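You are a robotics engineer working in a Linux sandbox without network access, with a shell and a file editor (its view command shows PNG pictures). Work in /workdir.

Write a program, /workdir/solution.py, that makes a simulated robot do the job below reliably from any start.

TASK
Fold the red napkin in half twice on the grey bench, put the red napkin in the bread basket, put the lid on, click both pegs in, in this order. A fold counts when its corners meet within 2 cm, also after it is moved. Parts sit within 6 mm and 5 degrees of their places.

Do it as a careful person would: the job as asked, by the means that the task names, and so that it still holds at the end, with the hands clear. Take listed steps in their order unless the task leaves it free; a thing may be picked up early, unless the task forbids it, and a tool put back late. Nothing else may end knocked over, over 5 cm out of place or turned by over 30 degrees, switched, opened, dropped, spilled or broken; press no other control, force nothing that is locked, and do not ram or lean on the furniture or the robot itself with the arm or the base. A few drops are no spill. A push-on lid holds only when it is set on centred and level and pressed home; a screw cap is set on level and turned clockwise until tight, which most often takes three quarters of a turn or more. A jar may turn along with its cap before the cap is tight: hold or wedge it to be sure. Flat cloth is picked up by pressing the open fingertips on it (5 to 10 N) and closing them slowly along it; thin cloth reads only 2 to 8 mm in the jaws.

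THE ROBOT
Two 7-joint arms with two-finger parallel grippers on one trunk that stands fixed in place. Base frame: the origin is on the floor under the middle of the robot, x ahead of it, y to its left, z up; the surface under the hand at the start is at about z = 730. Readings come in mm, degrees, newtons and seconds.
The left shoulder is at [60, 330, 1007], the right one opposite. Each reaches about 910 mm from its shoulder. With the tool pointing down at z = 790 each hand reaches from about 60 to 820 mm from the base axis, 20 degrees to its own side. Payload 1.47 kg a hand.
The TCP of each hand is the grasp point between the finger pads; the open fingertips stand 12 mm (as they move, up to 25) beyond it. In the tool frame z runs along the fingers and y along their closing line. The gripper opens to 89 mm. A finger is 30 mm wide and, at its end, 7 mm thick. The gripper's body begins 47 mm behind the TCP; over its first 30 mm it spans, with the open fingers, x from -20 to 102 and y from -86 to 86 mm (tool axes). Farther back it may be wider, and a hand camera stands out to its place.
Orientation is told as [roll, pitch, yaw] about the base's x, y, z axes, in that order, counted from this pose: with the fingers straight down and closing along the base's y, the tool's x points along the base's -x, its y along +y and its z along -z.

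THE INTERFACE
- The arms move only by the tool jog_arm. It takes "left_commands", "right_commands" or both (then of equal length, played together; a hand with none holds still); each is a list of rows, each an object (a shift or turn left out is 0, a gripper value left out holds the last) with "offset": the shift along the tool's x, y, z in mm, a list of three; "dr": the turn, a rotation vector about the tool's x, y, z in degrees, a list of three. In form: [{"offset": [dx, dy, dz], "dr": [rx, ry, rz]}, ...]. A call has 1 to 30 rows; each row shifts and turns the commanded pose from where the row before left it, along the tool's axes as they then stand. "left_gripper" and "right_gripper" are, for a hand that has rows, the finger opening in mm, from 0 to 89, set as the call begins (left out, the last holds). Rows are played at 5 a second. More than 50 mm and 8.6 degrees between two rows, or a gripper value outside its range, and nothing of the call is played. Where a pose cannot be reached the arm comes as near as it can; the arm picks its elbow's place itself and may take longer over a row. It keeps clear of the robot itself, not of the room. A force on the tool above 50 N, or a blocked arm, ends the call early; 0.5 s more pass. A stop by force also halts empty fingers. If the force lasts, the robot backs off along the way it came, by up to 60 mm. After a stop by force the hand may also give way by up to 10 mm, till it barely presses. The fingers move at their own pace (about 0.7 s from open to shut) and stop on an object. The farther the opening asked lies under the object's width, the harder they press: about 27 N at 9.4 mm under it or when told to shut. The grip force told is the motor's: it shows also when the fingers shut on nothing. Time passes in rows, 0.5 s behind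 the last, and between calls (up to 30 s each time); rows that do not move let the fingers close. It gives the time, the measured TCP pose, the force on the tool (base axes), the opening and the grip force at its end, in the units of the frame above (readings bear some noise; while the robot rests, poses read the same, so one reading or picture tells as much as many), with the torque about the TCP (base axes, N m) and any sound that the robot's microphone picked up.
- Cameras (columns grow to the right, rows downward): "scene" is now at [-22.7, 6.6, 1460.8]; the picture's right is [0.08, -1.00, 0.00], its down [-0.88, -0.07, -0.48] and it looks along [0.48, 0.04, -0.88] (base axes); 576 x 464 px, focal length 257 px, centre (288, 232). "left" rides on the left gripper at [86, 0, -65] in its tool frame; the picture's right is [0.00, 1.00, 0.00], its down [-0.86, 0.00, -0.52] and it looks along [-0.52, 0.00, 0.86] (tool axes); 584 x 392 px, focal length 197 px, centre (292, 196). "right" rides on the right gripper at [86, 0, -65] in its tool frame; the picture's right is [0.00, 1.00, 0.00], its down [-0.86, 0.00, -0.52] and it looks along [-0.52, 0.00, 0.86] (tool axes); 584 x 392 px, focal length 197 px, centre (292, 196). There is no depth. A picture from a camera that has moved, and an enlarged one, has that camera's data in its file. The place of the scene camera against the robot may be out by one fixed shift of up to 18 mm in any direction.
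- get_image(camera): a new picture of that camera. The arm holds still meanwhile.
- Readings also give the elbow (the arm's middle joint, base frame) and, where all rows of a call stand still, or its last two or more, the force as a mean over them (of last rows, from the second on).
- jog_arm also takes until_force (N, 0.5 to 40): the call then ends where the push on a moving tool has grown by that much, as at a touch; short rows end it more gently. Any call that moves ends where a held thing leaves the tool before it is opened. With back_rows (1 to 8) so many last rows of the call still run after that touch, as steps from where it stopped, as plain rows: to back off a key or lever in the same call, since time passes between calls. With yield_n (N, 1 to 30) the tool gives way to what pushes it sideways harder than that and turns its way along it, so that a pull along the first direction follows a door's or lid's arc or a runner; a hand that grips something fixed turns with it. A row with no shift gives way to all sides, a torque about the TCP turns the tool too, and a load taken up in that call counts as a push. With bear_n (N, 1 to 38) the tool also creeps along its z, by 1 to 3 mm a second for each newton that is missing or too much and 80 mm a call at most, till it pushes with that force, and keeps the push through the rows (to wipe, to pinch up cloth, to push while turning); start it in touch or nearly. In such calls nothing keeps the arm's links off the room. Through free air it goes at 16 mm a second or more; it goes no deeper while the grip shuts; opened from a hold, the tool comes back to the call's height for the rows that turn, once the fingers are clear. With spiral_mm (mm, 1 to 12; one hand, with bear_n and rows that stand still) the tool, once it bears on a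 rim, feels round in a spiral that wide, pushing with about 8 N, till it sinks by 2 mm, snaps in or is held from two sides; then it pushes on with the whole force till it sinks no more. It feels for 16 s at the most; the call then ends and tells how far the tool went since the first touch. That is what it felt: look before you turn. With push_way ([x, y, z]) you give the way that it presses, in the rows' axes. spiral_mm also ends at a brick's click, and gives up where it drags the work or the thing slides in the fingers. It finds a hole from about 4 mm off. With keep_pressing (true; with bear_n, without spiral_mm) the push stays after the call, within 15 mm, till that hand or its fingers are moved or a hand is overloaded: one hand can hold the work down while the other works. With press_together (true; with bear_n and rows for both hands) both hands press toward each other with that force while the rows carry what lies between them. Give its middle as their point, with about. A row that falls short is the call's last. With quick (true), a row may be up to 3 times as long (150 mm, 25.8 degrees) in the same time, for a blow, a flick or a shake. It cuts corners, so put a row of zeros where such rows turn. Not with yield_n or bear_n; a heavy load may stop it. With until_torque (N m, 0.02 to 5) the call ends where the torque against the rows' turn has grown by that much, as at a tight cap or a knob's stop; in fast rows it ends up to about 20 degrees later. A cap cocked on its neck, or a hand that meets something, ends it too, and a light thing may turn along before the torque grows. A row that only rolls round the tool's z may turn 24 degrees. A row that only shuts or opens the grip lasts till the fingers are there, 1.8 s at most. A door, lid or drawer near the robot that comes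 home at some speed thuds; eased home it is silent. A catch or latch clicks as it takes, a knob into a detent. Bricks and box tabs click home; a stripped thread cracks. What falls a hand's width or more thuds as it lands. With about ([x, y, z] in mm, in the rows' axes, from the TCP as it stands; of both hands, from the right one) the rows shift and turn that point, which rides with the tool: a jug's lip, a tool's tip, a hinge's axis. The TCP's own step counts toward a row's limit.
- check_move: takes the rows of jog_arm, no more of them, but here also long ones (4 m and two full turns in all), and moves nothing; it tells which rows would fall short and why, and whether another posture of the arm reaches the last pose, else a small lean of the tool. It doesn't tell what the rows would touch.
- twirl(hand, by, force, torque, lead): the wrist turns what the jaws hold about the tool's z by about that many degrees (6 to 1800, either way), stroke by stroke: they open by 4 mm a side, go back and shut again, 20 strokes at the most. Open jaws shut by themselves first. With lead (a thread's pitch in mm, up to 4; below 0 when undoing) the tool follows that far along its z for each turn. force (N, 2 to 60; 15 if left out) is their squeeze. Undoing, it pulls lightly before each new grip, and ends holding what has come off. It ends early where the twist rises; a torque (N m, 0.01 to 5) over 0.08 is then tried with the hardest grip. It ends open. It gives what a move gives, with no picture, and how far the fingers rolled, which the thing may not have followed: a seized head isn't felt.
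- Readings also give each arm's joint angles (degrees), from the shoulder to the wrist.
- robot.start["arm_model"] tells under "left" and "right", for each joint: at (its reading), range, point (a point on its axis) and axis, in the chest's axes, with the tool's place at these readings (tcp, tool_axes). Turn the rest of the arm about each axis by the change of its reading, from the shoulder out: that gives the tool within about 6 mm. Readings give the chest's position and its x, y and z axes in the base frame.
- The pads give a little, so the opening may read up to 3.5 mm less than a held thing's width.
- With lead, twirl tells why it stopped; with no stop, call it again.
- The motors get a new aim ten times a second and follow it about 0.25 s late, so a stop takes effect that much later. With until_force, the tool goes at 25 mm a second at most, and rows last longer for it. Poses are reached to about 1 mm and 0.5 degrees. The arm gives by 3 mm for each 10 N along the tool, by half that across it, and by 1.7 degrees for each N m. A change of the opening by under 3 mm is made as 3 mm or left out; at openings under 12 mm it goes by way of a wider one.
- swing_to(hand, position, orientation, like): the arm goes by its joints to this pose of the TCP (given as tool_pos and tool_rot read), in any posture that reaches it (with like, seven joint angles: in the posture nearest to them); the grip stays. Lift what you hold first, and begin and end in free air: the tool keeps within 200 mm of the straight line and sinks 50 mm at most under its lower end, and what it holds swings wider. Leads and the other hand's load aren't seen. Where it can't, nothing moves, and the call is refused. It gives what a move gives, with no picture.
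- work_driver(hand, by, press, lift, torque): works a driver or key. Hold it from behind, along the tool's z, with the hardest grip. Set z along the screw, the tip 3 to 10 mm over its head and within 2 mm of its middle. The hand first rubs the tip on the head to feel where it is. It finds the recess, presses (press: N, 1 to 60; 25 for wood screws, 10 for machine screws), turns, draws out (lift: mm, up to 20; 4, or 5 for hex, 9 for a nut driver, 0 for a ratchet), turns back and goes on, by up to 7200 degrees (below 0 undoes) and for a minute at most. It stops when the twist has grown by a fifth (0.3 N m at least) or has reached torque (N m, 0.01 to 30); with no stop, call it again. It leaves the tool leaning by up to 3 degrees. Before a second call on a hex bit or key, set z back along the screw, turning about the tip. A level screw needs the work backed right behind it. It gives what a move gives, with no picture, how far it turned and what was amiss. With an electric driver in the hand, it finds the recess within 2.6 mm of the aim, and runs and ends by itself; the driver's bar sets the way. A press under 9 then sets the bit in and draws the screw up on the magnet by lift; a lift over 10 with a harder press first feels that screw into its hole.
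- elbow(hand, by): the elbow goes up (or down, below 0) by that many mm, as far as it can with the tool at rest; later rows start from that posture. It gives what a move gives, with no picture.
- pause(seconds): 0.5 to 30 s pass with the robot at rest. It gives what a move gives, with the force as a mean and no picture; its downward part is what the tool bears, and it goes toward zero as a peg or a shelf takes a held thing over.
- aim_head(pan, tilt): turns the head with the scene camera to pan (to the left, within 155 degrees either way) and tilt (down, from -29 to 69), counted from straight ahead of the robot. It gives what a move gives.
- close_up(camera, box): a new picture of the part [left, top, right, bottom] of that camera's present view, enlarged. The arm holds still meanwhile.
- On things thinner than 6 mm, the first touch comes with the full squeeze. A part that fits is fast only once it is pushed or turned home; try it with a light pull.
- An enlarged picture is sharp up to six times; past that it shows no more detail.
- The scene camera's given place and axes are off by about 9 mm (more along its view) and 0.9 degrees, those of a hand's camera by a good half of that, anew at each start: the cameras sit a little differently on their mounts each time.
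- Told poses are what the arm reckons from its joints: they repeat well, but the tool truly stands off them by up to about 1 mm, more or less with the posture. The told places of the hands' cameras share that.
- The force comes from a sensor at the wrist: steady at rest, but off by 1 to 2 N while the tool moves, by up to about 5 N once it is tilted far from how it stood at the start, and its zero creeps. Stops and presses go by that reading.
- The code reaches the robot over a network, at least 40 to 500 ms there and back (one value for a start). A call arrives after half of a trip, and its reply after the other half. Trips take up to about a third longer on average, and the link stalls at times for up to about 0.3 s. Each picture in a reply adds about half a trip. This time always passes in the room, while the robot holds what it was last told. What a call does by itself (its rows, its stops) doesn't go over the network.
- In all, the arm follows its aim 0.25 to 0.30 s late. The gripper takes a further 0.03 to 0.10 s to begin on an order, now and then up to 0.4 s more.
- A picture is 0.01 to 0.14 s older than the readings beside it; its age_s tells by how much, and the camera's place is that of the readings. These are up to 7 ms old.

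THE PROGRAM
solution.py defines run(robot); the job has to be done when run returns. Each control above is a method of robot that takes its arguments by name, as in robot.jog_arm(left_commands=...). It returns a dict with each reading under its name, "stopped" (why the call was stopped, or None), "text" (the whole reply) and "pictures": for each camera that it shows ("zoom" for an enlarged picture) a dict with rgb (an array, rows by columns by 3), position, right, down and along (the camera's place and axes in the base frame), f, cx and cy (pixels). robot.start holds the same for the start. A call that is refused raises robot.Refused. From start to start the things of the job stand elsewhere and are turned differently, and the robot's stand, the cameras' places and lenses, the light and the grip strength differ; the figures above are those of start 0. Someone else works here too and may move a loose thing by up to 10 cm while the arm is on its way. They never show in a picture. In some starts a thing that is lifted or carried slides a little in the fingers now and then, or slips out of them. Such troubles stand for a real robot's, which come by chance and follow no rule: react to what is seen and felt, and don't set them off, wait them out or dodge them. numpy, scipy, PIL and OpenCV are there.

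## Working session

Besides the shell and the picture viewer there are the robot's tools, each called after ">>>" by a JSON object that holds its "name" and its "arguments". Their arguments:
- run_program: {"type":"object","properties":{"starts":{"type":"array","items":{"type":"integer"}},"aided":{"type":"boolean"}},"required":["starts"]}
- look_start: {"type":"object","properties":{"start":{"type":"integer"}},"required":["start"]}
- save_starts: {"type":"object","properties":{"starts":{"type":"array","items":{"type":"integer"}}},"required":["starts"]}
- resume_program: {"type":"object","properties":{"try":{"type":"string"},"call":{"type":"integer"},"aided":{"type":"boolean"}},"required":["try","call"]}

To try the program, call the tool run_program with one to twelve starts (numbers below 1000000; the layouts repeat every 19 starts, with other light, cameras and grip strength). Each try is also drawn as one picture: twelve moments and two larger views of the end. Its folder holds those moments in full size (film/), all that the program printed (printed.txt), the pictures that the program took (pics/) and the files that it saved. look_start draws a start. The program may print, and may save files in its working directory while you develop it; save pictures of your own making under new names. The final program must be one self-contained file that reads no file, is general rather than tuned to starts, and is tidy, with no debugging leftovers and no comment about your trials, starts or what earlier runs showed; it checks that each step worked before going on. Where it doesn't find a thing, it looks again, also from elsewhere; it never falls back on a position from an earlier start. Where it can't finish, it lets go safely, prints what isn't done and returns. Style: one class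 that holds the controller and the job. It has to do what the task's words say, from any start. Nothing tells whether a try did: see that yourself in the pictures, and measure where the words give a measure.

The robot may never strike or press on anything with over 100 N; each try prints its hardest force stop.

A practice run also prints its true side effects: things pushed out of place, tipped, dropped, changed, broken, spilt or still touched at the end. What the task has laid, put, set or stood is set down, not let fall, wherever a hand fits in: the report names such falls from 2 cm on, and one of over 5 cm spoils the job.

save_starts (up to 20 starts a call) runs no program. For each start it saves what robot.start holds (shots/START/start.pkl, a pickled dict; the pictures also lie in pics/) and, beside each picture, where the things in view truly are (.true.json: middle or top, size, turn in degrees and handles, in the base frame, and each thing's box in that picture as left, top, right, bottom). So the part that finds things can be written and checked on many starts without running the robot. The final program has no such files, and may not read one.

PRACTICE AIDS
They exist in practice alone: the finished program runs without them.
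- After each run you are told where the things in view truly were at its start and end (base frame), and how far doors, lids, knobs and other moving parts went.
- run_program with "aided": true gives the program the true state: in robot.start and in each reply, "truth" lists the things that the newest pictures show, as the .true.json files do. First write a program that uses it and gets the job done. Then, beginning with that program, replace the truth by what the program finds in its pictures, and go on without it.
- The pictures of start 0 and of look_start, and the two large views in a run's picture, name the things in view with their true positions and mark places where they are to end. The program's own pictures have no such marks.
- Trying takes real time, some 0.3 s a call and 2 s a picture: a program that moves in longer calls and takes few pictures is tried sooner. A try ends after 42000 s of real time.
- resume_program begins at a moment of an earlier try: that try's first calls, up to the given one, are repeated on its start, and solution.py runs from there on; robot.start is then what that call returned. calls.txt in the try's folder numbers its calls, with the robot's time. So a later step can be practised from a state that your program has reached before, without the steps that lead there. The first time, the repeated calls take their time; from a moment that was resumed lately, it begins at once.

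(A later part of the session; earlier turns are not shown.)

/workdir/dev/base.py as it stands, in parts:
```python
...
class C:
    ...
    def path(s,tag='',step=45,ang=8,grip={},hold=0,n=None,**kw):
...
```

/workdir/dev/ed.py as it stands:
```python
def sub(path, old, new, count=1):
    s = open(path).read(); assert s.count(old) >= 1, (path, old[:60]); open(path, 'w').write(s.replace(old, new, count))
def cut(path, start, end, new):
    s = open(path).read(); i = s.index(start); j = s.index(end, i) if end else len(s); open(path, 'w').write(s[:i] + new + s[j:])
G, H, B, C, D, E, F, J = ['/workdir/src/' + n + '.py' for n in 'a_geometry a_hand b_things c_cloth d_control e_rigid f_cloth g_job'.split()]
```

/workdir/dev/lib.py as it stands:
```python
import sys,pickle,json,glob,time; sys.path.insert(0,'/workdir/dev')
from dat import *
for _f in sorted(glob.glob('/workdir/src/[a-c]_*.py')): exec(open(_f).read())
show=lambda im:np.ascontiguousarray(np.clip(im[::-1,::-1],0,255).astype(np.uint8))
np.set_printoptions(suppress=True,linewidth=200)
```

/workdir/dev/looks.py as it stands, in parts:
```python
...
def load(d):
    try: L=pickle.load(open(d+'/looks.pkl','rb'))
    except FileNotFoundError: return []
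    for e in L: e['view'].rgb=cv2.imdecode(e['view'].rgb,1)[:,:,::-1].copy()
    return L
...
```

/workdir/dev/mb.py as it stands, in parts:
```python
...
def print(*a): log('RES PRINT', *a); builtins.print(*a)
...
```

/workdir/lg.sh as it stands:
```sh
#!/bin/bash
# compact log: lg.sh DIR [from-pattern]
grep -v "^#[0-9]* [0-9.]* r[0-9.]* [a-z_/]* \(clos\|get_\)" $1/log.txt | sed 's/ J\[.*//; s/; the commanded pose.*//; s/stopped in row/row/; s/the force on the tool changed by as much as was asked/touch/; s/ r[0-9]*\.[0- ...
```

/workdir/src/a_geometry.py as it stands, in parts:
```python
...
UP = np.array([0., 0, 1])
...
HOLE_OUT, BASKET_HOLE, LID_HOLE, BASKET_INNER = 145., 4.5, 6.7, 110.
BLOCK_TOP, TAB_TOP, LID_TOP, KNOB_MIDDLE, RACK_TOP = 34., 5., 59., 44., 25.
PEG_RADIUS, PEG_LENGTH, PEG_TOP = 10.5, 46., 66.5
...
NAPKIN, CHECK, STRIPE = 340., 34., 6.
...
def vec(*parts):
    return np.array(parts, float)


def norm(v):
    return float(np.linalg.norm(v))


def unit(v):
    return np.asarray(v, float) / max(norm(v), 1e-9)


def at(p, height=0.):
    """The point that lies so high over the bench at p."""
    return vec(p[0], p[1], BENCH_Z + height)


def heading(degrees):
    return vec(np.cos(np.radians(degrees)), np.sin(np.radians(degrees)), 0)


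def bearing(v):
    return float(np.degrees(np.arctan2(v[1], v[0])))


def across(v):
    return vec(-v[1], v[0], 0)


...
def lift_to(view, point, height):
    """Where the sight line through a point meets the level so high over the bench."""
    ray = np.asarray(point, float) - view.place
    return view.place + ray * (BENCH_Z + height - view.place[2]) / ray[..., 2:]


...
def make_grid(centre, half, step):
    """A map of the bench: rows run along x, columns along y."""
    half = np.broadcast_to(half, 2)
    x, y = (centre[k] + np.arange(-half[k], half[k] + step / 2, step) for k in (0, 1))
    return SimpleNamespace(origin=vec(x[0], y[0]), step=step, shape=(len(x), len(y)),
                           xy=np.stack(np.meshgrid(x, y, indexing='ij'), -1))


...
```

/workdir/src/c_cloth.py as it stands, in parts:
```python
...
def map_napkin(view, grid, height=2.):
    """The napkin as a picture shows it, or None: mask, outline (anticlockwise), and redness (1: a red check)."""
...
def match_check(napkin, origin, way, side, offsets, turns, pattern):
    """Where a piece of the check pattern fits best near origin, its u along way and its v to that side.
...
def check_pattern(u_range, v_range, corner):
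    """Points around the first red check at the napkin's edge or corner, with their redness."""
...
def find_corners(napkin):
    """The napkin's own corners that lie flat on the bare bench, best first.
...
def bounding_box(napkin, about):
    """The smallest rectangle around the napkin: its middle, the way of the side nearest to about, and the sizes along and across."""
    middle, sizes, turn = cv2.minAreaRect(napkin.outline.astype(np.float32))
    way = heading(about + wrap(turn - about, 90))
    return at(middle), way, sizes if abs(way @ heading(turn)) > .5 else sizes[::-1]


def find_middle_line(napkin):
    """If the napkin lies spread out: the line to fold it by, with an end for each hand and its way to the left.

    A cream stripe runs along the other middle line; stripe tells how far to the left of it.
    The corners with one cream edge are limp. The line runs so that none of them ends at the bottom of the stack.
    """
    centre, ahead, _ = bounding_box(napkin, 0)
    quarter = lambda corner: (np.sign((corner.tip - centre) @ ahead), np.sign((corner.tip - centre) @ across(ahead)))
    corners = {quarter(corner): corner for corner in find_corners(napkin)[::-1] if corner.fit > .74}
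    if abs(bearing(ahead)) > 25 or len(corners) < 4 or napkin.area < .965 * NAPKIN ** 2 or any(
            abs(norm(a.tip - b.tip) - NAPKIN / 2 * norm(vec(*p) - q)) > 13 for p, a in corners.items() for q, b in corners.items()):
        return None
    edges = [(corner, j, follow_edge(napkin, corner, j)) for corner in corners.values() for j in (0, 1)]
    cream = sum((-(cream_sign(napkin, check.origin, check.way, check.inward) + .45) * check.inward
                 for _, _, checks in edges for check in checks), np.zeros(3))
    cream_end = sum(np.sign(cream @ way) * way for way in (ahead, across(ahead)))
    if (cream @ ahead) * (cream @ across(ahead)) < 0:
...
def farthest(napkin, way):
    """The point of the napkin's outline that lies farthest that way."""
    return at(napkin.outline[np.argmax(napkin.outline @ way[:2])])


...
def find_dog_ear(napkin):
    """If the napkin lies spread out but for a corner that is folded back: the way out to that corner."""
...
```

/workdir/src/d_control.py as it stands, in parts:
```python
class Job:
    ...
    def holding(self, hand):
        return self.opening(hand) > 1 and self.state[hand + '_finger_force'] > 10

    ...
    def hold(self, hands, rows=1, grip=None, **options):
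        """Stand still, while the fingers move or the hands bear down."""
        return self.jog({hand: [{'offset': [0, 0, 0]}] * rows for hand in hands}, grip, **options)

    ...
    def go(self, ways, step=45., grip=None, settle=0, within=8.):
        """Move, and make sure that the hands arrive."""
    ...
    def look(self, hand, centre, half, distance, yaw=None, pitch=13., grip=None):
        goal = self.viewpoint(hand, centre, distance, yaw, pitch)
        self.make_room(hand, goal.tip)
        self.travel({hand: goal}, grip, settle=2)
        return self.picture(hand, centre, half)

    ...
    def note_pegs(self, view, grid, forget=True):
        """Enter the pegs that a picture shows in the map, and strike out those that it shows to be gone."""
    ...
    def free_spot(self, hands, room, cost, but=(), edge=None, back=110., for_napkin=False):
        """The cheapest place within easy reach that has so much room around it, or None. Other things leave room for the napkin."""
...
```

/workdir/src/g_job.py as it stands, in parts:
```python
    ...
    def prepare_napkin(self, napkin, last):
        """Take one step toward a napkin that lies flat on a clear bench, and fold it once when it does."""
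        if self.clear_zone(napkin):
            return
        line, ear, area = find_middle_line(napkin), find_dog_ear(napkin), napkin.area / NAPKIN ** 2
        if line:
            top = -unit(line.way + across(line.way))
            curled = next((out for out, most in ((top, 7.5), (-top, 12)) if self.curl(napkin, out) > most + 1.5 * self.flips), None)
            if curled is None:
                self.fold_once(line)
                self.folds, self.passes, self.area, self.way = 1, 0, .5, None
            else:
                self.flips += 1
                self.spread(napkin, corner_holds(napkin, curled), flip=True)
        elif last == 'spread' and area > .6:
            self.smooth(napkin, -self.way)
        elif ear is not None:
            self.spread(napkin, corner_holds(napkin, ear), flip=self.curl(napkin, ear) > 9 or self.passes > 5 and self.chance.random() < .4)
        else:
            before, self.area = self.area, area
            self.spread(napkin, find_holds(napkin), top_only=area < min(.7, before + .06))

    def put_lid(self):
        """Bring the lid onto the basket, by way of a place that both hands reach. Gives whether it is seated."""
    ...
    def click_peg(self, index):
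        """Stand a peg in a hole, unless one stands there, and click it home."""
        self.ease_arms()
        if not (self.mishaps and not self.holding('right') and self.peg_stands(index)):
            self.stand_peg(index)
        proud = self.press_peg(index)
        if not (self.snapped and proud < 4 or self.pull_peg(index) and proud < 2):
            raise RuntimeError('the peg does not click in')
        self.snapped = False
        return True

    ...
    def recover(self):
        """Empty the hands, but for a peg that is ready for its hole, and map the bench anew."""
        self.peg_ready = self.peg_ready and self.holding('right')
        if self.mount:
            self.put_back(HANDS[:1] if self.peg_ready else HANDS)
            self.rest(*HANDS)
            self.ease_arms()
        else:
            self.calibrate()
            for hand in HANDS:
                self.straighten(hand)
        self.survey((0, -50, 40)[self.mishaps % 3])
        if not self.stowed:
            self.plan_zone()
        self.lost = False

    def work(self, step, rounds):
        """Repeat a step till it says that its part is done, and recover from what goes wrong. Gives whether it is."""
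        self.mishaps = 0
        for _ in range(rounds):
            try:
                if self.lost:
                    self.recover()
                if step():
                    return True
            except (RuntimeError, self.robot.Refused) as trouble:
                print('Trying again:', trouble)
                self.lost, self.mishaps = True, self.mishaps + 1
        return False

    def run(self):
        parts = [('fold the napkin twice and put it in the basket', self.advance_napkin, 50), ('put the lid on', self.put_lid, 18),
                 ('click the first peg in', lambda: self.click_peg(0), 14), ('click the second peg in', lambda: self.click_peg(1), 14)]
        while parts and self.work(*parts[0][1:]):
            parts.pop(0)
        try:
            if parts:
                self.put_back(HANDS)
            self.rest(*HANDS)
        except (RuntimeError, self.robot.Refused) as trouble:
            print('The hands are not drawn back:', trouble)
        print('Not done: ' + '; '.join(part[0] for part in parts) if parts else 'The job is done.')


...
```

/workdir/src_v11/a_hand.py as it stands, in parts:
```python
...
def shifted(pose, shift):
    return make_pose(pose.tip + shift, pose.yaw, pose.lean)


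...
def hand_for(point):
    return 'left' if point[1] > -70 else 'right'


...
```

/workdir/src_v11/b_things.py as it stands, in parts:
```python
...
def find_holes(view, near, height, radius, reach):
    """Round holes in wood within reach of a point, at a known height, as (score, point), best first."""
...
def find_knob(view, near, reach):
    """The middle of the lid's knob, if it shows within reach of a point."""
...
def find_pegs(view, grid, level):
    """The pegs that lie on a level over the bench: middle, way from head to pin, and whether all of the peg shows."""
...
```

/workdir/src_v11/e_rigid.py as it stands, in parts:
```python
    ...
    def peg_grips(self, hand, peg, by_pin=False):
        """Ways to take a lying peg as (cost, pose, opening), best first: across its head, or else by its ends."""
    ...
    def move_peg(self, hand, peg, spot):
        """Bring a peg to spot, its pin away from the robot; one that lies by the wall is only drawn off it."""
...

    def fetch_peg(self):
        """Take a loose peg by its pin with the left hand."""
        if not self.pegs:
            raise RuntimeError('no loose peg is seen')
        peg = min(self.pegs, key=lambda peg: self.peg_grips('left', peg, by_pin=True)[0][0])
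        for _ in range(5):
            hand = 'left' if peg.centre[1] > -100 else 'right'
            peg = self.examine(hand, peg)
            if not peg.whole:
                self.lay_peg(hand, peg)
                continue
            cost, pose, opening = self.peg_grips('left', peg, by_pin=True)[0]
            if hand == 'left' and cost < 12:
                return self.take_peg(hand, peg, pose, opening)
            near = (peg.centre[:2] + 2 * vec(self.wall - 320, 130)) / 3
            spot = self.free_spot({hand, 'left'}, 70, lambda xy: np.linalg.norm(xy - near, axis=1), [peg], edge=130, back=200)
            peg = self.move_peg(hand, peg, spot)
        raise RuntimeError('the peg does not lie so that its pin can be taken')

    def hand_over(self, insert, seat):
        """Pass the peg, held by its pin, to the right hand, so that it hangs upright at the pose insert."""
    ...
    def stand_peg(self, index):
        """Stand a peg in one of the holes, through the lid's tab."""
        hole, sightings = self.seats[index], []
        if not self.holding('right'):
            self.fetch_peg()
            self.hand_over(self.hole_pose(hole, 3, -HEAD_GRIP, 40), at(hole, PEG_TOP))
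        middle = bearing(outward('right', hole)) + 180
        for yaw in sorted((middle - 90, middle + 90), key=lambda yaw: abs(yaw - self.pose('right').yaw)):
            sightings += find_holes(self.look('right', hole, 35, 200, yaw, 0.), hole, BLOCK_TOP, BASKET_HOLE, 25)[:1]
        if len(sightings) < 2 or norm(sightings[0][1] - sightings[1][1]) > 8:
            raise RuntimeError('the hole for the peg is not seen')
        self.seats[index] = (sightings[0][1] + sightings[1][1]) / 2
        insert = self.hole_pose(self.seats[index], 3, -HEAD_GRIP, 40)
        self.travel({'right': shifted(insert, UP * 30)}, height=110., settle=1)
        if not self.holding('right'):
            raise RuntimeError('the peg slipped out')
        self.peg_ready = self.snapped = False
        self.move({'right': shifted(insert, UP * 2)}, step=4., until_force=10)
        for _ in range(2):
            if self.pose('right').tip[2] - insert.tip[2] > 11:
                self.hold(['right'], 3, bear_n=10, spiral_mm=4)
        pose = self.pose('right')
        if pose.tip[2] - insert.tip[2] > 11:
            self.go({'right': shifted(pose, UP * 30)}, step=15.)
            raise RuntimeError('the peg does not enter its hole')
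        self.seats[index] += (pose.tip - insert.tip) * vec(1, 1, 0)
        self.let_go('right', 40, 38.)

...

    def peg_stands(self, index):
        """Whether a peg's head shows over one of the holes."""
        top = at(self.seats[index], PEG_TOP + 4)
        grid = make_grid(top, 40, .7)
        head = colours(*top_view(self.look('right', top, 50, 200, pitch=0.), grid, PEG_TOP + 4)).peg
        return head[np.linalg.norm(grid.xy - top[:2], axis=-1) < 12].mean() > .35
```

```bash
cd /workdir; cat dev/looks.py | head -40; cat > dev/t51.py <<'EOF'
import sys; sys.path.insert(0,'/workdir/dev')
from looks import *
D=pickle.load(open('dev/folded.pkl','rb'))
def parts(napkin, open_way, folds):
    centre, way, sizes = bounding_box(napkin, bearing(open_way))
    wanted = vec(NAPKIN / 2, NAPKIN / folds)
    shape = napkin.area < .86 * sizes[0] * sizes[1] or np.min(sizes - wanted) < -10
    pattern, crossing = check_pattern((6, 74), (6, 74), False), check_pattern((8, 54), (8, 54), False)
    misses, turns = [2 * norm(np.maximum(sizes - wanted - (5, 11 - 3 * folds), 0))], range(-9, 10, 3)
    F=[];Hm=[]
    for side in (1, -1)[:3 - folds]:
        corner, out = centre + (sizes[0] * way + side * sizes[1] * across(way)) / 2, unit(way + side * across(way))
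        fit, origin, inward = match_check(napkin, corner, -way, side, [np.arange(-3, 26, 1.5)] * 2, turns, pattern)
        hem = [match_check(napkin, origin + k * CHECK * side * across(inward), inward, side, [np.arange(-9, 9.1, 1.5)] * 2, turns, crossing)[0] for k in range(4)]
        F.append(round(fit,2));Hm.append(np.round(hem,2).tolist())
        misses += [norm(origin - corner) - 4, (corner - farthest(napkin, out)) @ out - 3]
    return shape,F,Hm,int(max(misses)),np.round(sizes-wanted).tolist()
out=[]
for e in D:
    if e['tag']!='half' or 'way' not in e: continue
    e['view'].rgb=cv2.imdecode(e['view'].rgb,1)[:,:,::-1].copy()
    nap=map_napkin(e['view'],make_grid(at(e['truth']['centre']),(290,250),1.2),2.)
    Q=np.array(e['truth']['own_corners']); M=spatial.distance.squareform(spatial.distance.pdist(Q)); true=np.sort(M,1)[:,1].max()
    s,F,Hm,m,sz=parts(nap,e['way'],1)
    if s or min(F)<.86 or np.min(Hm)<.8 or true>15 or m>15: out.append((int(true),e['name'],s,F,Hm,m,sz))
print(len([e for e in D if e['tag']=='half']))
for o in sorted(out): print(*o)
EOF
python3 dev/t51.py
```

```text
import sys; sys.path.insert(0,'/workdir/dev')
from cv import *
def load(d):
    try: L=pickle.load(open(d+'/looks.pkl','rb'))
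    except FileNotFoundError: return []
    for e in L: e['view'].rgb=cv2.imdecode(e['view'].rgb,1)[:,:,::-1].copy()
    return L
def pic(e,tag,half=235,s=.55):
    c=e['truth']['centre'] if e['truth'] else e['zone']; g=make_grid(c,half,1.2); nap=map_napkin(e['view'],g)
    return draw(e['view'],g,nap,e['truth'],tag+' '+e['tag'],e.get('spots'),s)
if __name__=='__main__':
    run=sys.argv[1]; ims=[]; cols=int(sys.argv[2]); s=float(sys.argv[3])
    for st in sys.argv[4:]:
        L=load(f'runs/{run}_start{st}'); L=[e for k,e in enumerate(L) if e['tag'][0]=='p' and (k+1==len(L) or L[k+1]['tag']!=e['tag'])]
        row=[pic(e,st,s=s) for e in L][:cols]; ims+=row+[np.zeros((4,4,3),np.uint8)]*(cols-len(row))
    sheet(ims,cols)
90
3 130_94 True [0.95, 0.93] [[0.96, 0.98, 0.96, 0.87], [0.95, 0.94, 0.97, 0.76]] 6 [6.0, -16.0]
4 116_58 True [0.92, 0.96] [[0.97, 0.97, 0.96, 0.72], [0.96, 0.97, 0.96, 0.74]] 26 [18.0, -22.0]
6 118_74 True [0.99, 0.97] [[0.99, 0.98, 0.9, 0.88], [0.99, 0.96, 0.96, 0.95]] 28 [19.0, -3.0]
9 117_44 True [0.86, 0.98] [[0.97, 0.98, 0.96, 0.89], [0.99, 0.99, 0.98, 0.89]] 25 [18.0, -14.0]
11 112_41 True [0.95, 0.17] [[0.98, 0.97, 0.77, 0.67], [0.23, 0.65, 0.53, 0.55]] 35 [22.0, -137.0]
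11 117_47 True [0.77, 0.96] [[0.98, 0.98, 0.96, 0.72], [0.97, 0.99, 0.98, 0.69]] 27 [19.0, -22.0]
12 117_47 True [0.96, 0.98] [[0.98, 0.97, 0.97, 0.79], [0.98, 0.99, 0.99, 0.8]] 23 [17.0, -25.0]
13 112_48 True [0.69, 0.54] [[0.64, 0.66, 0.39, 0.37], [0.44, 0.54, 0.53, 0.32]] 25 [12.0, -189.0]
15 112_40 True [0.54, 0.56] [[0.79, 0.69, 0.52, 0.37], [0.6, 0.7, 0.77, 0.31]] 14 [11.0, -196.0]
15 130_94 True [0.95, 0.93] [[0.97, 0.96, 0.96, 0.84], [0.96, 0.95, 0.97, 0.8]] 8 [9.0, -23.0]
16 130_103 False [0.97, 0.93] [[0.97, 0.98, 0.97, 0.97], [0.95, 0.97, 0.97, 0.98]] 6 [6.0, 9.0]
16 130_94 True [0.96, 0.94] [[0.97, 0.97, 0.97, 0.54], [0.95, 0.95, 0.97, 0.55]] 10 [8.0, -18.0]
17 116_64 False [0.97, 0.98] [[0.99, 0.98, 0.98, 0.99], [0.98, 0.99, 0.98, 0.99]] 10 [5.0, 13.0]
18 117_47 False [0.98, 0.97] [[0.98, 0.98, 0.97, 0.99], [0.99, 0.99, 0.99, 0.99]] 17 [4.0, 17.0]
18 130_97 False [0.97, 0.96] [[0.97, 0.97, 0.98, 0.97], [0.96, 0.98, 0.97, 0.98]] 6 [6.0, 8.0]
19 117_41 False [0.96, 0.95] [[0.97, 0.97, 0.96, 0.97], [0.97, 0.97, 0.97, 0.97]] 10 [5.0, 13.0]
19 117_41 False [0.97, 0.95] [[0.97, 0.97, 0.97, 0.97], [0.97, 0.96, 0.97, 0.96]] 15 [5.0, 16.0]
21 112_41 False [0.95, 0.9] [[0.98, 0.97, 0.98, 0.97], [0.91, 0.97, 0.96, 0.96]] 10 [6.0, 11.0]
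21 116_63 False [0.97, 0.96] [[0.96, 0.98, 0.98, 0.98], [0.98, 0.98, 0.98, 0.99]] 8 [6.0, 12.0]
23 130_102 False [0.97, 0.97] [[0.98, 0.98, 0.98, 0.98], [0.98, 0.98, 0.97, 0.99]] 9 [6.0, 10.0]
24 116_54 False [0.57, 0.96] [[0.99, 0.98, 0.91, 0.72], [0.96, 0.98, 0.98, 0.85]] 21 [15.0, -9.0]
25 112_41 False [0.96, 0.95] [[0.97, 0.97, 0.97, 0.98], [0.96, 0.97, 0.96, 0.97]] 7 [6.0, 11.0]
27 118_79 False [0.97, 0.94] [[0.97, 0.98, 0.99, 0.98], [0.96, 0.97, 0.98, 0.99]] 4 [6.0, 6.0]
30 117_39 True [0.8, 0.46] [[0.99, 0.99, 0.98, 0.79], [0.67, 0.98, 0.8, 0.51]] 32 [21.0, -31.0]
34 116_61 False [0.96, 0.92] [[0.99, 0.97, 0.99, 0.99], [0.98, 0.96, 0.97, 0.98]] 8 [6.0, 10.0]
```

```bash
cd /workdir; cp -r src src_v12; cat > /tmp/e4.py <<'EOF'
import sys; sys.path.insert(0,'/workdir/dev')
from ed import *
cut(E, "        for _ in range(2):\n            if self.pose('right').tip[2] - insert.tip[2] > 11:", "        self.seats[index] += (pose.tip", '''        for tries, most in enumerate((11, 8, 8)):
            pose = self.pose('right')
            if self.snapped or pose.tip[2] - insert.tip[2] <= most:
                break
            if tries == 2:
                self.go({'right': shifted(pose, UP * 30)}, step=15.)
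                raise RuntimeError('the peg does not enter its hole')
            self.hold(['right'], 3, bear_n=10, spiral_mm=4)
''')
cut(E, "    def fetch_peg(self):", "        peg = min(self.pegs, key=lambda peg: self.peg_grips('left'", '''    def search_pegs(self):
        """Look for a loose peg from near by: around the basket, which may hide one, and then all over the bench."""
        places = [self.basket.centre + 190 * heading(self.basket.yaw + turn) for turn in (0, 90, 180, 270)]
        places += [at((self.wall - back, y)) for y in (-470, -160, 160, 470) for back in (160, 440)]
        for place in places:
            if self.note_pegs(self.look(hand_for(place), place, 190, 380), make_grid(place, 190, 1.2), forget=False):
                return
        raise RuntimeError('no loose peg is seen')

    def fetch_peg(self):
        """Take a loose peg by its pin with the left hand."""
        if not self.pegs:
            self.search_pegs()
''')
sub(E, '''            spot = self.free_spot({hand, 'left'}, 70, lambda xy: np.linalg.norm(xy - near, axis=1), [peg], edge=130, back=200)
            peg = self.move_peg(hand, peg, spot)
''', '''            spot = self.free_spot({hand, 'left'}, 70, lambda xy: np.linalg.norm(xy - near, axis=1), [peg], edge=130, back=200)
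            if spot is None:
                raise RuntimeError('there is no room for a peg')
            peg = self.move_peg(hand, peg, spot)
''')
sub(E, "    def peg_stands(self, index):", '''    def check_seats(self):
        """Make sure that the closed basket stands where it stood, by the lid's knob and its holes or the pegs in them."""
        view = self.look('right', at(self.lid.centre, BLOCK_TOP), 195, 390)
        knob = find_knob(view, self.lid.centre, 70)
        if knob is None:
            return
        centre = at(lift_to(view, knob, BLOCK_TOP + KNOB_MIDDLE), BLOCK_TOP)
        marks = [peg.centre for peg in find_pegs(view, make_grid(centre, 190, 1.2), PEG_TOP - 4 - PEG_RADIUS) if not peg.whole]
        marks += [hole for _, hole in find_holes(view, centre, self.lid.level, LID_HOLE, HOLE_OUT + 20)[:4]]
        marks = [at(mark, BLOCK_TOP) for mark in marks if abs(norm((mark - centre)[:2]) - HOLE_OUT) < 7]
        pairs = [(p, q) for p in marks for q in marks if norm(p + q - 2 * centre) < 16 and (p - q) @ (self.seats[0] - self.seats[1]) > 0]
        if pairs and all(max(norm(p - self.seats[0]), norm(q - self.seats[1])) > 8 for p, q in pairs):
            self.seats = p, q = list(pairs[0])
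            self.basket.centre, self.basket.yaw = at((p + q) / 2), bearing(p - q)
            raise RuntimeError('the basket has been moved')

    def peg_stands(self, index):''')
sub(J, '''        if not (self.mishaps and not self.holding('right') and self.peg_stands(index)):
            self.stand_peg(index)
''', '''        stands = False
        if self.mishaps and self.lid.level > TAB_TOP:
            self.check_seats()
            stands = not self.holding('right') and self.peg_stands(index)
        if self.mishaps and not (index or stands or self.holding('right') or self.put_lid()):
            return False
        if not stands:
            self.stand_peg(index)
''')
sub(J, "self.peg_ready = self.peg_ready and self.holding('right')", "self.peg_ready = self.peg_ready and self.holding('right') and self.mishaps % 3 > 0")
sub(J, "except (RuntimeError, self.robot.Refused) as trouble:\n                print('Trying again:'", "except (RuntimeError, ValueError, IndexError, self.robot.Refused) as trouble:\n                print('Trying again:'")
sub(J, "self.advance_napkin, 50)", "self.advance_napkin, 80)")
sub(J, "line, ear, area = find_middle_line(napkin), find_dog_ear(napkin), napkin.area / NAPKIN ** 2", "line = find_middle_line(napkin, np.interp(self.passes, (9, 18), (.74, .6)))\n        ear, area = find_dog_ear(napkin), napkin.area / NAPKIN ** 2")
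sub(C, "def find_middle_line(napkin):", "def find_middle_line(napkin, least):")
sub(C, "for corner in find_corners(napkin)[::-1] if corner.fit > .74}", "for corner in find_corners(napkin)[::-1] if corner.fit > least}")
sub(C, '''with an end for each hand and its way to the left.

''', '''with an end for each hand and its way to the left.

    The checks at each corner have to fit by least or better.
''')
EOF
python3 /tmp/e4.py; grep -n "find_middle_line" -r src dev/*.py | head -20; sed -n 1,200p dev/mb.py; cat dev/debug.py; ls runs/130_start103/ runs/130_start103/pics | head -40; ls runs/130_start103/pics | tail -20
```

```text
src/g_job.py:31:        line = find_middle_line(napkin, np.interp(self.passes, (9, 18), (.74, .6)))
src/c_cloth.py:157:def find_middle_line(napkin, least):
dev/k2.py:22:            mid = find_middle_line(nap)
dev/k3.py:7:    nap = job.view_napkin(); job.fold_once(find_middle_line(nap)); upkeep(job); job.verbose = 1
dev/kb.py:25:    nap = job.view_napkin(); mid = find_middle_line(nap)
dev/p1.py:10:        nap = job.view_napkin(); ear = find_dog_ear(nap); log('RES ear', ear, bool(find_middle_line(nap)))
dev/t1.py:9:    print(st,e['tag'],t['lies_open'],'area %.3f'%(n.area/340**2),'ang %.0f'%bearing(a),'fits',[round(c.fit,2) for c in cs],'z',(Q[:,2]-730).round().tolist(),'sides',[int(norm(Q[i]-Q[i-1])) for i in range(4)],'ML',find_middle_line(n) is not None)
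dev/t11.py:8:    m=find_middle_line(nap)
dev/t32.py:12:            F=np.array(flat['truth']['own_corners']); g=make_grid(flat['truth']['centre'],(290,250),1.2); nap=map_napkin(flat['view'],g); m=find_middle_line(nap); flat=None
dev/t35.py:11:            if find_middle_line(nap): continue
dev/t39.py:10:        f=flat[-1]; line=find_middle_line(map_napkin(f['view'],make_grid(f['truth']['centre'],(290,250),1.2)))
dev/t43.py:18:        print(d[5:], e['tag'], 'OK ' if find_middle_line(nap) else 'rej', np.round(D).astype(int).tolist(), 'z', (Q[:, 2] - 730).astype(int).tolist(), 'top', int(e['truth']['top_z'] - 730), why(nap), flush=True)
dev/t6.py:8:        if find_middle_line(nap): out.append(e['tag']+':flat'); continue
T0 = time.time()
def print(*a): log('RES PRINT', *a); builtins.print(*a)
class Enough(Exception): pass
JOB = None
def true_err(folds):
    t = truth(JOB, 'red napkin')
    if not t: return -1
    D = spatial.distance.squareform(spatial.distance.pdist(np.array(t[0]['own_corners'])))
    return np.sort(D, 1)[:, 1].max() if folds == 1 else D.max()
_fold_miss = fold_miss
def fold_miss(napkin, way, folds):
    m = _fold_miss(napkin, way, folds); kind = 'stowed' if getattr(JOB, '_in', 0) else ('half', 'quarter')[folds - 1]
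    keep(JOB, kind, basket=JOB.basket, way=way); mark(JOB, kind + str(JOB.robot.n))
    log('RES ===', kind, 'true', int(true_err(folds)), 'seen', round(min(m, 99))); return m
_stowed = Job.stowed_miss
def _sm(job):
    job._in = 1
    try: return _stowed(job)
    finally: job._in = 0
Job.stowed_miss = _sm
_curl = Job.curl
def _cu(job, nap, out):
    t = truth(job, 'red napkin'); mark(job, 'flat%d' % job.robot.n); h = _curl(job, nap, out); keep(job, 'curl', out=out)
    if t:
        Q = np.array(t[0]['own_corners']); k = int(np.argmax(Q @ out)); log('RES === curl', 'c%d' % k, 'true', int(Q[k, 2] - 730), 'seen', round(h))
    return h
Job.curl = _cu
_view_napkin = Job.view_napkin
def _vn(job):
    if time.time() - T0 > (LIMIT + 10 * (job.folds > 0)) * 60: raise Enough()
    nap = _view_napkin(job); keep(job, 'p%d' % job.passes + {'spread': '', None: 's'}[job.last] if not job.folds else 'f%d' % job.folds); return nap
Job.view_napkin = _vn
_spread = Job.spread
def _sp(job, nap, *a, **k):
    if k.get('top_only') or 'flip' in k: log('RES', 'TOP' if k.get('top_only') else 'FLIP' if k['flip'] else 'EAR')
    return _spread(job, nap, *a, **k)
Job.spread = _sp
_hanging = Job.hanging
def _hg(job):
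    where(job, 'hanging'); _hanging(job)
Job.hanging = _hg
_move = Job.move
def _mv(job, *a, **k):
    import sys
    name = sys._getframe(1).f_code.co_name; r = _move(job, *a, **k)
    if name == 'scoop' and k == {'settle': 1}:
        tips(job, 'scoop'); log('RES === scoop', job.opening('right'), 'err', int(spatial.distance.pdist(own(job)).max()))
    return r
Job.move = _mv
_go = Job.go
def stage(job, tag):
    Q = own(job)
    if Q is None: return
    D = Q - job.basket.centre
    log('RES === moved', tag, int(spatial.distance.pdist(Q).max())); log('STAGE', tag, 'u', (D @ job.entry).round().tolist(), 'v', (D @ across(job.entry)).round().tolist(), 'z', D[:, 2].round().tolist())
def _pl(job, *a, **k):
    import sys
    name = sys._getframe(1).f_code.co_name
    if name != 'put_napkin': return _go(job, *a, **k)
    way = a[0]['right']
    if len(way) != 6:
        _go(job, *a, **k); stage(job, 'ready'); return
    if start_no() % 2: way[4] = shifted(way[4], -27 * job.entry)
    for tag, part in (('in', way[:4]), ('far' if start_no() % 2 == 0 else 'near', way[4:5]), ('down', way[5:])):
        _go(job, {'right': part}, **k); stage(job, tag)
Job.go = _pl
_work = Job.work
def _wk(job, *a):
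    ok = _work(job, *a); mark(job, 'part%d' % job.robot.n); log('RES part', ok, 'min', round((time.time() - T0) / 60))
    if ONLY_NAPKIN: raise Enough()
    return ok
Job.work = _wk

def slack(job, tag, origin, way):
    Q = own(job) - origin; u, v = Q @ way, Q @ across(way)
    pick = lambda limp, side: next((k for k in range(4) if k % 2 == limp and v[k] * side > 0), 0)
    T, B = (pick(0, 1), pick(1, -1)), (pick(1, 1), pick(0, -1))
    log('RES ===', tag, 'T', int(340 - v[T[0]] + v[T[1]]), int((v[T[0]] + v[T[1]]) / 2), 'B', int(340 - v[B[0]] + v[B[1]]), int((v[B[0]] + v[B[1]]) / 2),
        'top', truth(job, 'red napkin')[0]['top_z'] - 730, 'u', u[list(T + B)].astype(int).tolist())


import os, builtins, time, pickle, traceback, glob
_log = open('log.txt', 'a', buffering=1)
np.set_printoptions(suppress=True, linewidth=200, precision=1)
def log(*a): builtins.print(*a, file=_log)
class Proxy:
    def __init__(s, robot): s.r = robot; s.start = robot.start; s.Refused = robot.Refused; s.n = 0; s.t = 0; s.truth = robot.start.get('truth'); s.job = None
    def __getattr__(s, name):
        f = getattr(s.r, name)
        def call(**kw):
            import sys
            fr = sys._getframe(1); names = []
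            while fr and len(names) < 7:
                if fr.f_code.co_name not in ('_hd', '_pl', '_mv', '_pt', 'p', '_sm', '_cu', '_sp', 'jog', 'move', 'go', 'run', 'attempt', '_pic', '_ch', '_pi', '_vn', '_hg', '_wk', 'work', 'both', 'main', '<module>', '<dictcomp>', '<listcomp>', '<lambda>') and fr.f_code.co_filename.endswith('solution.py'): names.append(fr.f_code.co_name)
                fr = fr.f_back
            t = time.time(); o = f(**kw); s.n += 1; s.t = o.get('time_s', s.t)
            if o.get('truth'): s.truth = o['truth']
            txt = f"#{s.n} {s.t:.1f} r{time.time()-t:.1f} {'/'.join(names[::-1][-4:])} {name[:4]} " + ' '.join(f'{k}={v if not isinstance(v, list) or "commands" not in k else len(v)}'.replace('_commands', '').replace('_gripper', 'G') for k, v in kw.items())
            for h in HANDS:
                if h + '_commands' in kw or kw.get('hand') == h:
                    R = Rotation.from_euler('xyz', o[h + '_tool_rot'], degrees=True).as_matrix() @ TOOL_DOWN; y, l = yaw_and_lean(R)
                    txt += f"\n      {h[0]} {np.array(o[h+'_tool_pos'])+TIP*R[:,2]} y{y:.0f} l{l[:2].round()} F{o[h+'_ft_force']}{o[h+'_torque'] if 'bear_n' in kw else ''} o{o[h+'_opening']}/{o[h+'_finger_force']:.0f} J{np.round(o[h+'_joint angles']).astype(int).tolist()}"
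            if name not in ('close_up', 'get_image'):
                for l in o['text'].split('\n'):
                    if l and not l.startswith(('time_s', 'left_', 'right_', 'chest', 'head', 'left joints allow', 'right joints allow')): txt += '\n      > ' + l[:260]
            else:
                s.last = o
            log(txt)
            return o
        return call
def mark(job, tag):
    d = {k: v for k, v in vars(job).items() if k not in ('robot', 'state', '_view')}
    pickle.dump(d, open(f'state_{tag}.pkl', 'wb')); log('MARK', tag, 'call', job.robot.n, 't', job.robot.t)
def restore(job, path):
    vars(job).update(pickle.load(open(path, 'rb')))
    if 'left_tool_pos' not in job.state: job.state.update(job.robot.pause(seconds=.5))
def start_no(): return int(os.getcwd().split('start')[-1].split('_')[0])
def truth(job, name):
    return [t for t in job.robot.truth or [] if t['name'] == name and 'centre' in t]
def run(robot):
    job = Job(Proxy(robot))
    try: main(job)
    except Exception as e:
        log(traceback.format_exc()); builtins.print('ERR', str(e)[:80])

_looks = []
def keep(job, tag, view=None, **more):
    """save the newest picture with truth"""
    view = view or job._view; t = [t for t in job.robot.truth or [] if t['name'] == 'red napkin']; t = t[0] if t else None
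    v = SimpleNamespace(**vars(view)); v.rgb = cv2.imencode('.png', view.rgb[:, :, ::-1])[1]
    _looks.append(dict(tag=tag, view=v, truth=t, call=job.robot.n, t=job.robot.t, zone=job.zone, **more)); pickle.dump(_looks, open('looks.pkl', 'wb'))
    if t:
        Q = np.array(t['own_corners']); d = lambda a, b: int(norm(Q[a] - Q[b]))
        log('RES', tag, 'call', job.robot.n, 't', round(job.robot.t), 'sides', d(0, 1), d(1, 2), d(2, 3), d(3, 0), 'diag', d(0, 2), d(1, 3), 'open', t['lies_open'], 'top', t['top_z'] - 730)
    else: log('RES', tag, 'call', job.robot.n, 't', round(job.robot.t))
_picture = Job.picture
def _pic(job, *a, **k):
    job._view = _picture(job, *a, **k); return job._view
Job.picture = _pic
_choose = Job.choose_holds
def _ch(job, *a):
    g, way = _choose(job, *a)
    if g is None: log('RES NO HOLDS'); return g, way
    poses = g.poses; log('RES holds', g.askew, way, [(p.tip[:2].round(), round(p.yaw), p.lean[:2].round()) for p in poses.values()])
    if _looks: _looks[-1]['spots'] = list(poses.values()); pickle.dump(_looks, open('looks.pkl', 'wb'))
    return g, way
Job.choose_holds = _ch

def own(job):
    job.robot.get_image(camera='scene'); t = truth(job, 'red napkin')
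    return np.array(t[0]['own_corners']) if t else None
def where(job, tag):
    Q = own(job)
    if Q is not None:
        t = truth(job, 'red napkin')[0]
        log('RES', tag, (Q - [0, 0, 730]).astype(int).tolist(), 'max', int(spatial.distance.pdist(Q).max()), 'open', t['lies_open'], 'top', t['top_z'] - 730, 'op', job.opening('left'), job.opening('right'))
    return Q

_pinch = Job.pinch
def _pi(job, poses, *a):
    try: _pinch(job, poses, *a)
    finally:
        log('RES op', [job.opening(h) for h in poses])
        if getattr(job, 'verbose', 0): where(job, 'pinched'); tips(job, 'pinched', list(poses))
Job.pinch = _pi

_tips = []
def tips(job, tag, hands=('right',)):
    for h in hands:
        L = job.lens[h]; (u, v), f = L.centre, L.f
        rgb = job.robot.close_up(camera=h, box=[int(u - .5 * f), int(v - .1 * f), int(u + .5 * f), int(v + .57 * f)])['pictures']['zoom']['rgb']
        im = np.ascontiguousarray(np.asarray(rgb)[:, :, ::-1]); cv2.putText(im, f'{tag} {h[0]} {job.opening(h)}', (4, 22), 0, .8, (0, 255, 255), 2)
        _tips.append(im); cv2.imwrite('tip_%02d.png' % len(_tips), im)
runs/130_start103/:
calls.txt
film
film.png
log.txt
looks.pkl
pics
printed.txt
solution.py
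state_flat204.pkl
state_flat225.pkl
state_flat247.pkl
state_flat271.pkl
state_flat290.pkl
state_flat304.pkl
state_flat307.pkl
state_half322.pkl
state_part369.pkl
state_part400.pkl
state_part459.pkl
state_part626.pkl
state_quarter344.pkl
state_stowed369.pkl
tip_01.png
tip_02.png
tip_03.png

runs/130_start103/pics:
000_left.json
000_left.png
000_right.json
000_right.png
000_scene.json
000_scene.png
001_left.json
001_left.png
002_right.json
002_right.png
003_zoom.json
003_zoom.png
658_left.json
658_left.png
660_zoom.json
660_zoom.png
665_left.json
665_left.png
666_right.json
666_right.png
668_left.json
668_left.png
671_zoom.json
671_zoom.png
676_left.json
676_left.png
677_right.json
677_right.png
679_left.json
679_left.png
681_zoom.json
681_zoom.png
```

```bash
cd /workdir; cat dev/t48.py; cat dev/cv.py | head -40; ./lg.sh runs/130_start103 170 | tail -50
```

```text
import sys; sys.path.insert(0,'/workdir/dev')
from looks import *
from PIL import Image
def pview(f):
    j=json.load(open(f.replace('.png','.json'))); j['rgb']=np.array(Image.open(f).convert('RGB')); return j
ims=[]
for f in sys.argv[1:]:
    j=pview(f)
    if 'f' not in j: print(j.keys())
    v=make_view(j); m,miss=fit_mount(v,88.8); print(f,m.round(1),miss)
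    edges=pad_edges(88.8); d=(edges-m[:3])@spin(m[3:]); px=v.centre+v.f*d[...,:2]/d[...,2:]
    grey=ndimage.gaussian_filter(v.rgb.mean(2),1.); im=np.ascontiguousarray((255*(v.rgb/255.)**.6).astype(np.uint8))
    for line in px:
        cv2.line(im,tuple(line[0].astype(int).tolist()),tuple(line[1].astype(int).tolist()),(255,0,0),1)
        T=trace_edge(grey,*line); print('   ',len(T))
        for p in T: cv2.circle(im,(int(p[0]),int(p[1])),1,(0,255,0),-1)
    ims.append(im)
sheet(ims,2)
from lib import *
def draw(view,grid,nap,truth=None,tag='',spots=None,s=1):
    im=np.clip(top_view(view,grid,2)[0],0,255).astype(np.uint8); im=cv2.resize(show(im),None,fx=s*grid.step,fy=s*grid.step,interpolation=cv2.INTER_AREA)
    def P(p):
        q=(vec(*grid.shape)-1-cells(grid,p))*s*grid.step; return int(q[1]),int(q[0])
    T=lambda t,p,c:cv2.putText(im,t,p,0,.38,c,1,cv2.LINE_AA)
    if nap is not None:
        for c in find_corners(nap):
            if c.fit<.5: continue
            T(f'{c.fit*100:.0f}',P(c.tip+vec(6,-6,0)),(255,255,0) if c.fit>.72 else (0,0,0))
            if c.fit<.65: continue
            for j in (0,1):
                cv2.line(im,P(c.tip),P(c.tip+25*c.ways[j]),(255,255,255) if c.cream[j] else (0,0,255),1,cv2.LINE_AA)
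                for k in follow_edge(nap,c,j): cv2.circle(im,P(k.point),2,(0,255,0) if k.flat>.65 else (255,255,0) if k.flat>.45 else (0,0,0),-1)
    if truth:
        for k,p in enumerate(truth['own_corners']): q=lift_to(view,p,2); cv2.circle(im,P(q),4,(0,255,255),1); T(str(k),P(q+vec(-14,-4,0)),(0,255,255))
    for p in spots or []: cv2.line(im,P(p.tip+25*heading(p.yaw+90)),P(p.tip-25*heading(p.yaw+90)),(255,0,255),2)
    T(tag+(f" a{nap.area/340**2:.2f}" if nap is not None else ''),(2,11),(255,255,255))
    return im
#565 1148.2 click_peg/peg_stands/look/travel right=14 r [ 753.1 -413.5 910.6] y90 l[ 3. -0.] F[0.5, 1.3, -0.3] o88.8/0
RES PRINT Trying again: no loose peg is seen
#567 1149.1 recover/put_back/hold left=1 right=1 leftG=89.0 rightG=89.0 l [ 390.5 79.8 1127.9] y-90 F[-0.3, 0.1, 0.5] o88.8/0 r [ 753.1 -413.7 910.7] y90 l[ 3. -0.] F[0.5
#568 1150.4 recover/put_back left=3 right=3 l [ 390. 79.9 1187.7] y-90 F[-0.6, 0.3, 0.9] o88.8/0 r [ 734.5 -411.4 970.3] y90 l[ 4. -0.] F[0.2, 1.1, 0.2] o88.8/0
#569 1153.2 recover/rest/travel left=11 right=11 l [ 401.1 440.3 1010.3] y-90 F[-0.3, 0.0, 0.6] o88.8/0 r [ 400.1 -440.3 1010.7] y90 F[0.6, 1.2, -0.4] o88.8/0
#570 1155.6 recover/survey/travel left=9 right=9 l [ 479.9 579.5 1130. ] y-90 F[-0.3, 0.1, 0.7] o88.8/0 r [ 479.9 -359.3 1130.4] y90 F[0.4, 1.1, -0.1] o88.8/0
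#573 1159.2 recover/survey/travel left=14 l [ 481. 170.1 1130.7] y-90 F[-0.4, 0.2, 0.6] o88.8/0
#575 1163.1 click_peg/peg_stands/look/travel right=12 r [ 755.2 -411.9 912.3] y90 l[4. 0.] F[0.1, 1.3, -0.1] o88.8/0
RES PRINT Trying again: no loose peg is seen
#577 1164.0 recover/put_back/hold left=1 right=1 leftG=89.0 rightG=89.0 l [ 481.3 170. 1130.6] y-90 F[-0.2, 0.1, 0.7] o88.8/0 r [ 755.1 -411.9 912.4] y90 l[4. 0.] F[0.1, 
#578 1165.6 recover/put_back left=3 right=3 l [ 481.3 169.8 1190.6] y-90 F[-0.8, 0.0, 0.8] o88.8/0 r [ 736.3 -409.6 972.3] y90 l[4. 0.] F[0.3, 0.9, -0.2] o88.8/0
#579 1168.2 recover/rest/travel left=10 right=10 l [ 400.7 441.1 1009.2] y-90 F[-0.2, -0.4, 0.6] o88.8/0 r [ 400. -440.3 1009.7] y90 F[0.6, 1.5, -0.4] o88.8/0
#580 1170.4 recover/survey/travel left=8 right=8 l [ 439.6 539.9 1130.6] y-90 F[-0.4, -0.1, 1.0] o88.8/0 r [ 440.3 -400.2 1130.3] y90 F[0.3, 1.2, 0.0] o88.8/0
#583 1174.0 recover/survey/travel left=14 l [ 439.6 129.3 1130. ] y-90 F[-0.1, 0.3, 0.9] o88.8/0
#585 1178.1 click_peg/peg_stands/look/travel right=13 r [ 752.7 -413.7 911.3] y90 l[4. 0.] F[0.5, 1.3, 0.0] o88.8/0
RES PRINT Trying again: no loose peg is seen
#587 1179.0 recover/put_back/hold left=1 right=1 leftG=89.0 rightG=89.0 l [ 439.6 129.3 1130. ] y-90 F[-0.3, 0.1, 0.8] o88.8/0 r [ 752.6 -413.8 911.4] y90 l[4. 0.] F[0.5,
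#588 1180.5 recover/put_back left=3 right=3 l [ 439.6 129. 1190.2] y-90 F[-0.4, 0.1, 0.7] o88.8/0 r [ 738.7 -411.5 971.8] y90 l[4. 0.] F[0.1, 1.2, 0.2] o88.8/0
#589 1183.3 recover/rest/travel left=11 right=11 l [ 401.4 440.2 1009.2] y-90 F[-0.2, 0.0, 0.7] o88.8/0 r [ 399.5 -438.5 1010.9] y90 F[0.4, 1.0, -0.2] o88.8/0
#590 1185.3 recover/survey/travel left=7 right=7 l [ 389.2 489.8 1130.1] y-90 F[-0.5, 0.1, 1.0] o88.8/0 r [ 390.3 -449.6 1129.9] y90 F[0.4, 1.0, -0.2] o88.8/0
#593 1188.9 recover/survey/travel left=14 l [ 391.1 79.6 1129.2] y-90 F[-0.1, 0.2, 0.9] o88.8/0
#595 1193.3 click_peg/peg_stands/look/travel right=14 r [ 753.3 -414.1 910.9] y90 l[4. 0.] F[0.2, 1.1, -0.4] o88.8/0
RES PRINT Trying again: no loose peg is seen
#597 1194.1 recover/put_back/hold left=1 right=1 leftG=89.0 rightG=89.0 l [ 391. 79.7 1129.2] y-90 F[-0.6, 0.0, 1.0] o88.8/0 r [ 753.2 -414.2 911.2] y90 l[4. 0.] F[0.2, 1
#598 1195.3 recover/put_back left=3 right=3 l [ 391.5 79.8 1189.7] y-90 F[-0.3, 0.1, 1.0] o88.8/0 r [ 735.2 -411.5 969.6] y90 l[4. 0.] F[0.5, 1.2, -0.6] o88.8/0
#599 1198.1 recover/rest/travel left=11 right=11 l [ 398. 440. 1009.5] y-90 F[-0.4, 0.4, 1.0] o88.8/0 r [ 399.3 -439.8 1010.3] y90 F[0.4, 1.2, -0.2] o88.8/0
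#600 1200.5 recover/survey/travel left=9 right=9 l [ 480.1 579.7 1130.9] y-90 F[-0.6, 0.1, 1.1] o88.8/0 r [ 480.8 -359.8 1131. ] y90 F[0.2, 1.2, -0.1] o88.8/0
#603 1204.1 recover/survey/travel left=14 l [ 481.6 169.6 1128.9] y-90 F[-0.2, 0.5, 1.0] o88.8/0
#605 1208.0 click_peg/peg_stands/look/travel right=12 r [ 751.8 -413. 910.4] y90 l[3. 0.] F[0.5, 1.2, -0.2] o88.8/0
RES PRINT Trying again: no loose peg is seen
#607 1208.9 recover/put_back/hold left=1 right=1 leftG=89.0 rightG=89.0 l [ 481.6 169.8 1128.9] y-90 F[-0.7, 0.2, 1.0] o88.8/0 r [ 751.8 -413. 910.6] y90 l[3. 0.] F[0.5, 
#608 1211.0 recover/put_back left=3 right=3 l [ 481. 169.8 1188.9] y-90 F[-0.5, 0.4, 0.9] o88.8/0 r [ 737.9 -410.8 970.8] y90 l[3. 0.] F[0.6, 1.2, -0.3] o88.8/0
#609 1214.3 recover/rest/travel left=10 right=10 l [ 400.1 440.6 1010.2] y-90 F[-0.3, 0.1, 0.7] o88.8/0 r [ 400. -439.9 1010.1] y90 F[0.2, 1.5, 0.0] o88.8/0
#610 1216.5 recover/survey/travel left=8 right=8 l [ 440. 540.1 1129.4] y-90 F[-0.2, -0.1, 1.0] o88.8/0 r [ 440.4 -400.2 1130.3] y90 F[0.5, 0.9, -0.2] o88.8/0
#613 1220.1 recover/survey/travel left=14 l [ 439.6 129.8 1132.3] y-90 F[-0.5, 0.0, 1.0] o88.8/0
#615 1224.2 click_peg/peg_stands/look/travel right=13 r [ 752.8 -412.4 910.2] y90 l[ 3. -0.] F[0.3, 1.4, -0.4] o88.8/0
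RES PRINT Trying again: no loose peg is seen
#617 1225.1 recover/put_back/hold left=1 right=1 leftG=89.0 rightG=89.0 l [ 439.6 129.9 1132.3] y-90 F[-0.5, 0.2, 1.0] o88.8/0 r [ 753. -412.4 910.6] y90 l[ 3. -0.] F[0.4
#618 1227.1 recover/put_back left=3 right=3 l [ 439.4 130.4 1192. ] y-90 F[-0.1, 0.1, 1.1] o88.8/0 r [ 737.2 -410. 970.1] y90 l[ 3. -0.] F[0.3, 1.4, -0.2] o88.8/0
#619 1230.8 recover/rest/travel left=11 right=11 l [ 401.1 439.4 1009.7] y-90 F[-0.3, 0.3, 1.0] o88.8/0 r [ 400.8 -442. 1009.4] y90 F[0.6, 1.4, -0.5] o88.8/0
#620 1232.8 recover/survey/travel left=7 right=7 l [ 389.4 489.6 1129.7] y-90 F[-0.4, 0.1, 1.2] o88.8/0 r [ 390.5 -449.7 1130.5] y90 F[0.3, 1.0, -0.4] o88.8/0
#623 1236.4 recover/survey/travel left=14 l [ 389.3 79.4 1130.1] y-90 F[-0.5, 0.3, 1.3] o88.8/0
#625 1240.7 click_peg/peg_stands/look/travel right=14 r [ 753. -411.3 911.3] y90 l[3. 0.] F[0.4, 1.3, -0.5] o88.8/0
RES PRINT Trying again: no loose peg is seen
MARK part626 call 626 t 1240.7
RES part False min 87
#627 1241.6 put_back/hold left=1 right=1 leftG=89.0 rightG=89.0 l [ 389.4 79.7 1130.1] y-90 F[-0.4, 0.1, 1.1] o88.8/0 r [ 753. -411.3 911.4] y90 l[4. 0.] F[0.4, 1.4, -0.4
#628 1242.8 put_back left=3 right=3 l [ 389.6 79.7 1189.8] y-90 F[-0.3, 0.2, 1.0] o88.8/0 r [ 737.7 -409.3 970.8] y90 l[3. 0.] F[0.7, 1.3, -0.3] o88.8/0
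#629 1245.6 rest/travel left=11 right=11 l [ 400.2 439.5 1009.4] y-90 F[-0.3, -0.1, 1.4] o88.8/0 r [ 400.7 -440.5 1009.6] y90 F[0.6, 1.0, -0.4] o88.8/0
RES PRINT Not done: click the second peg in
```

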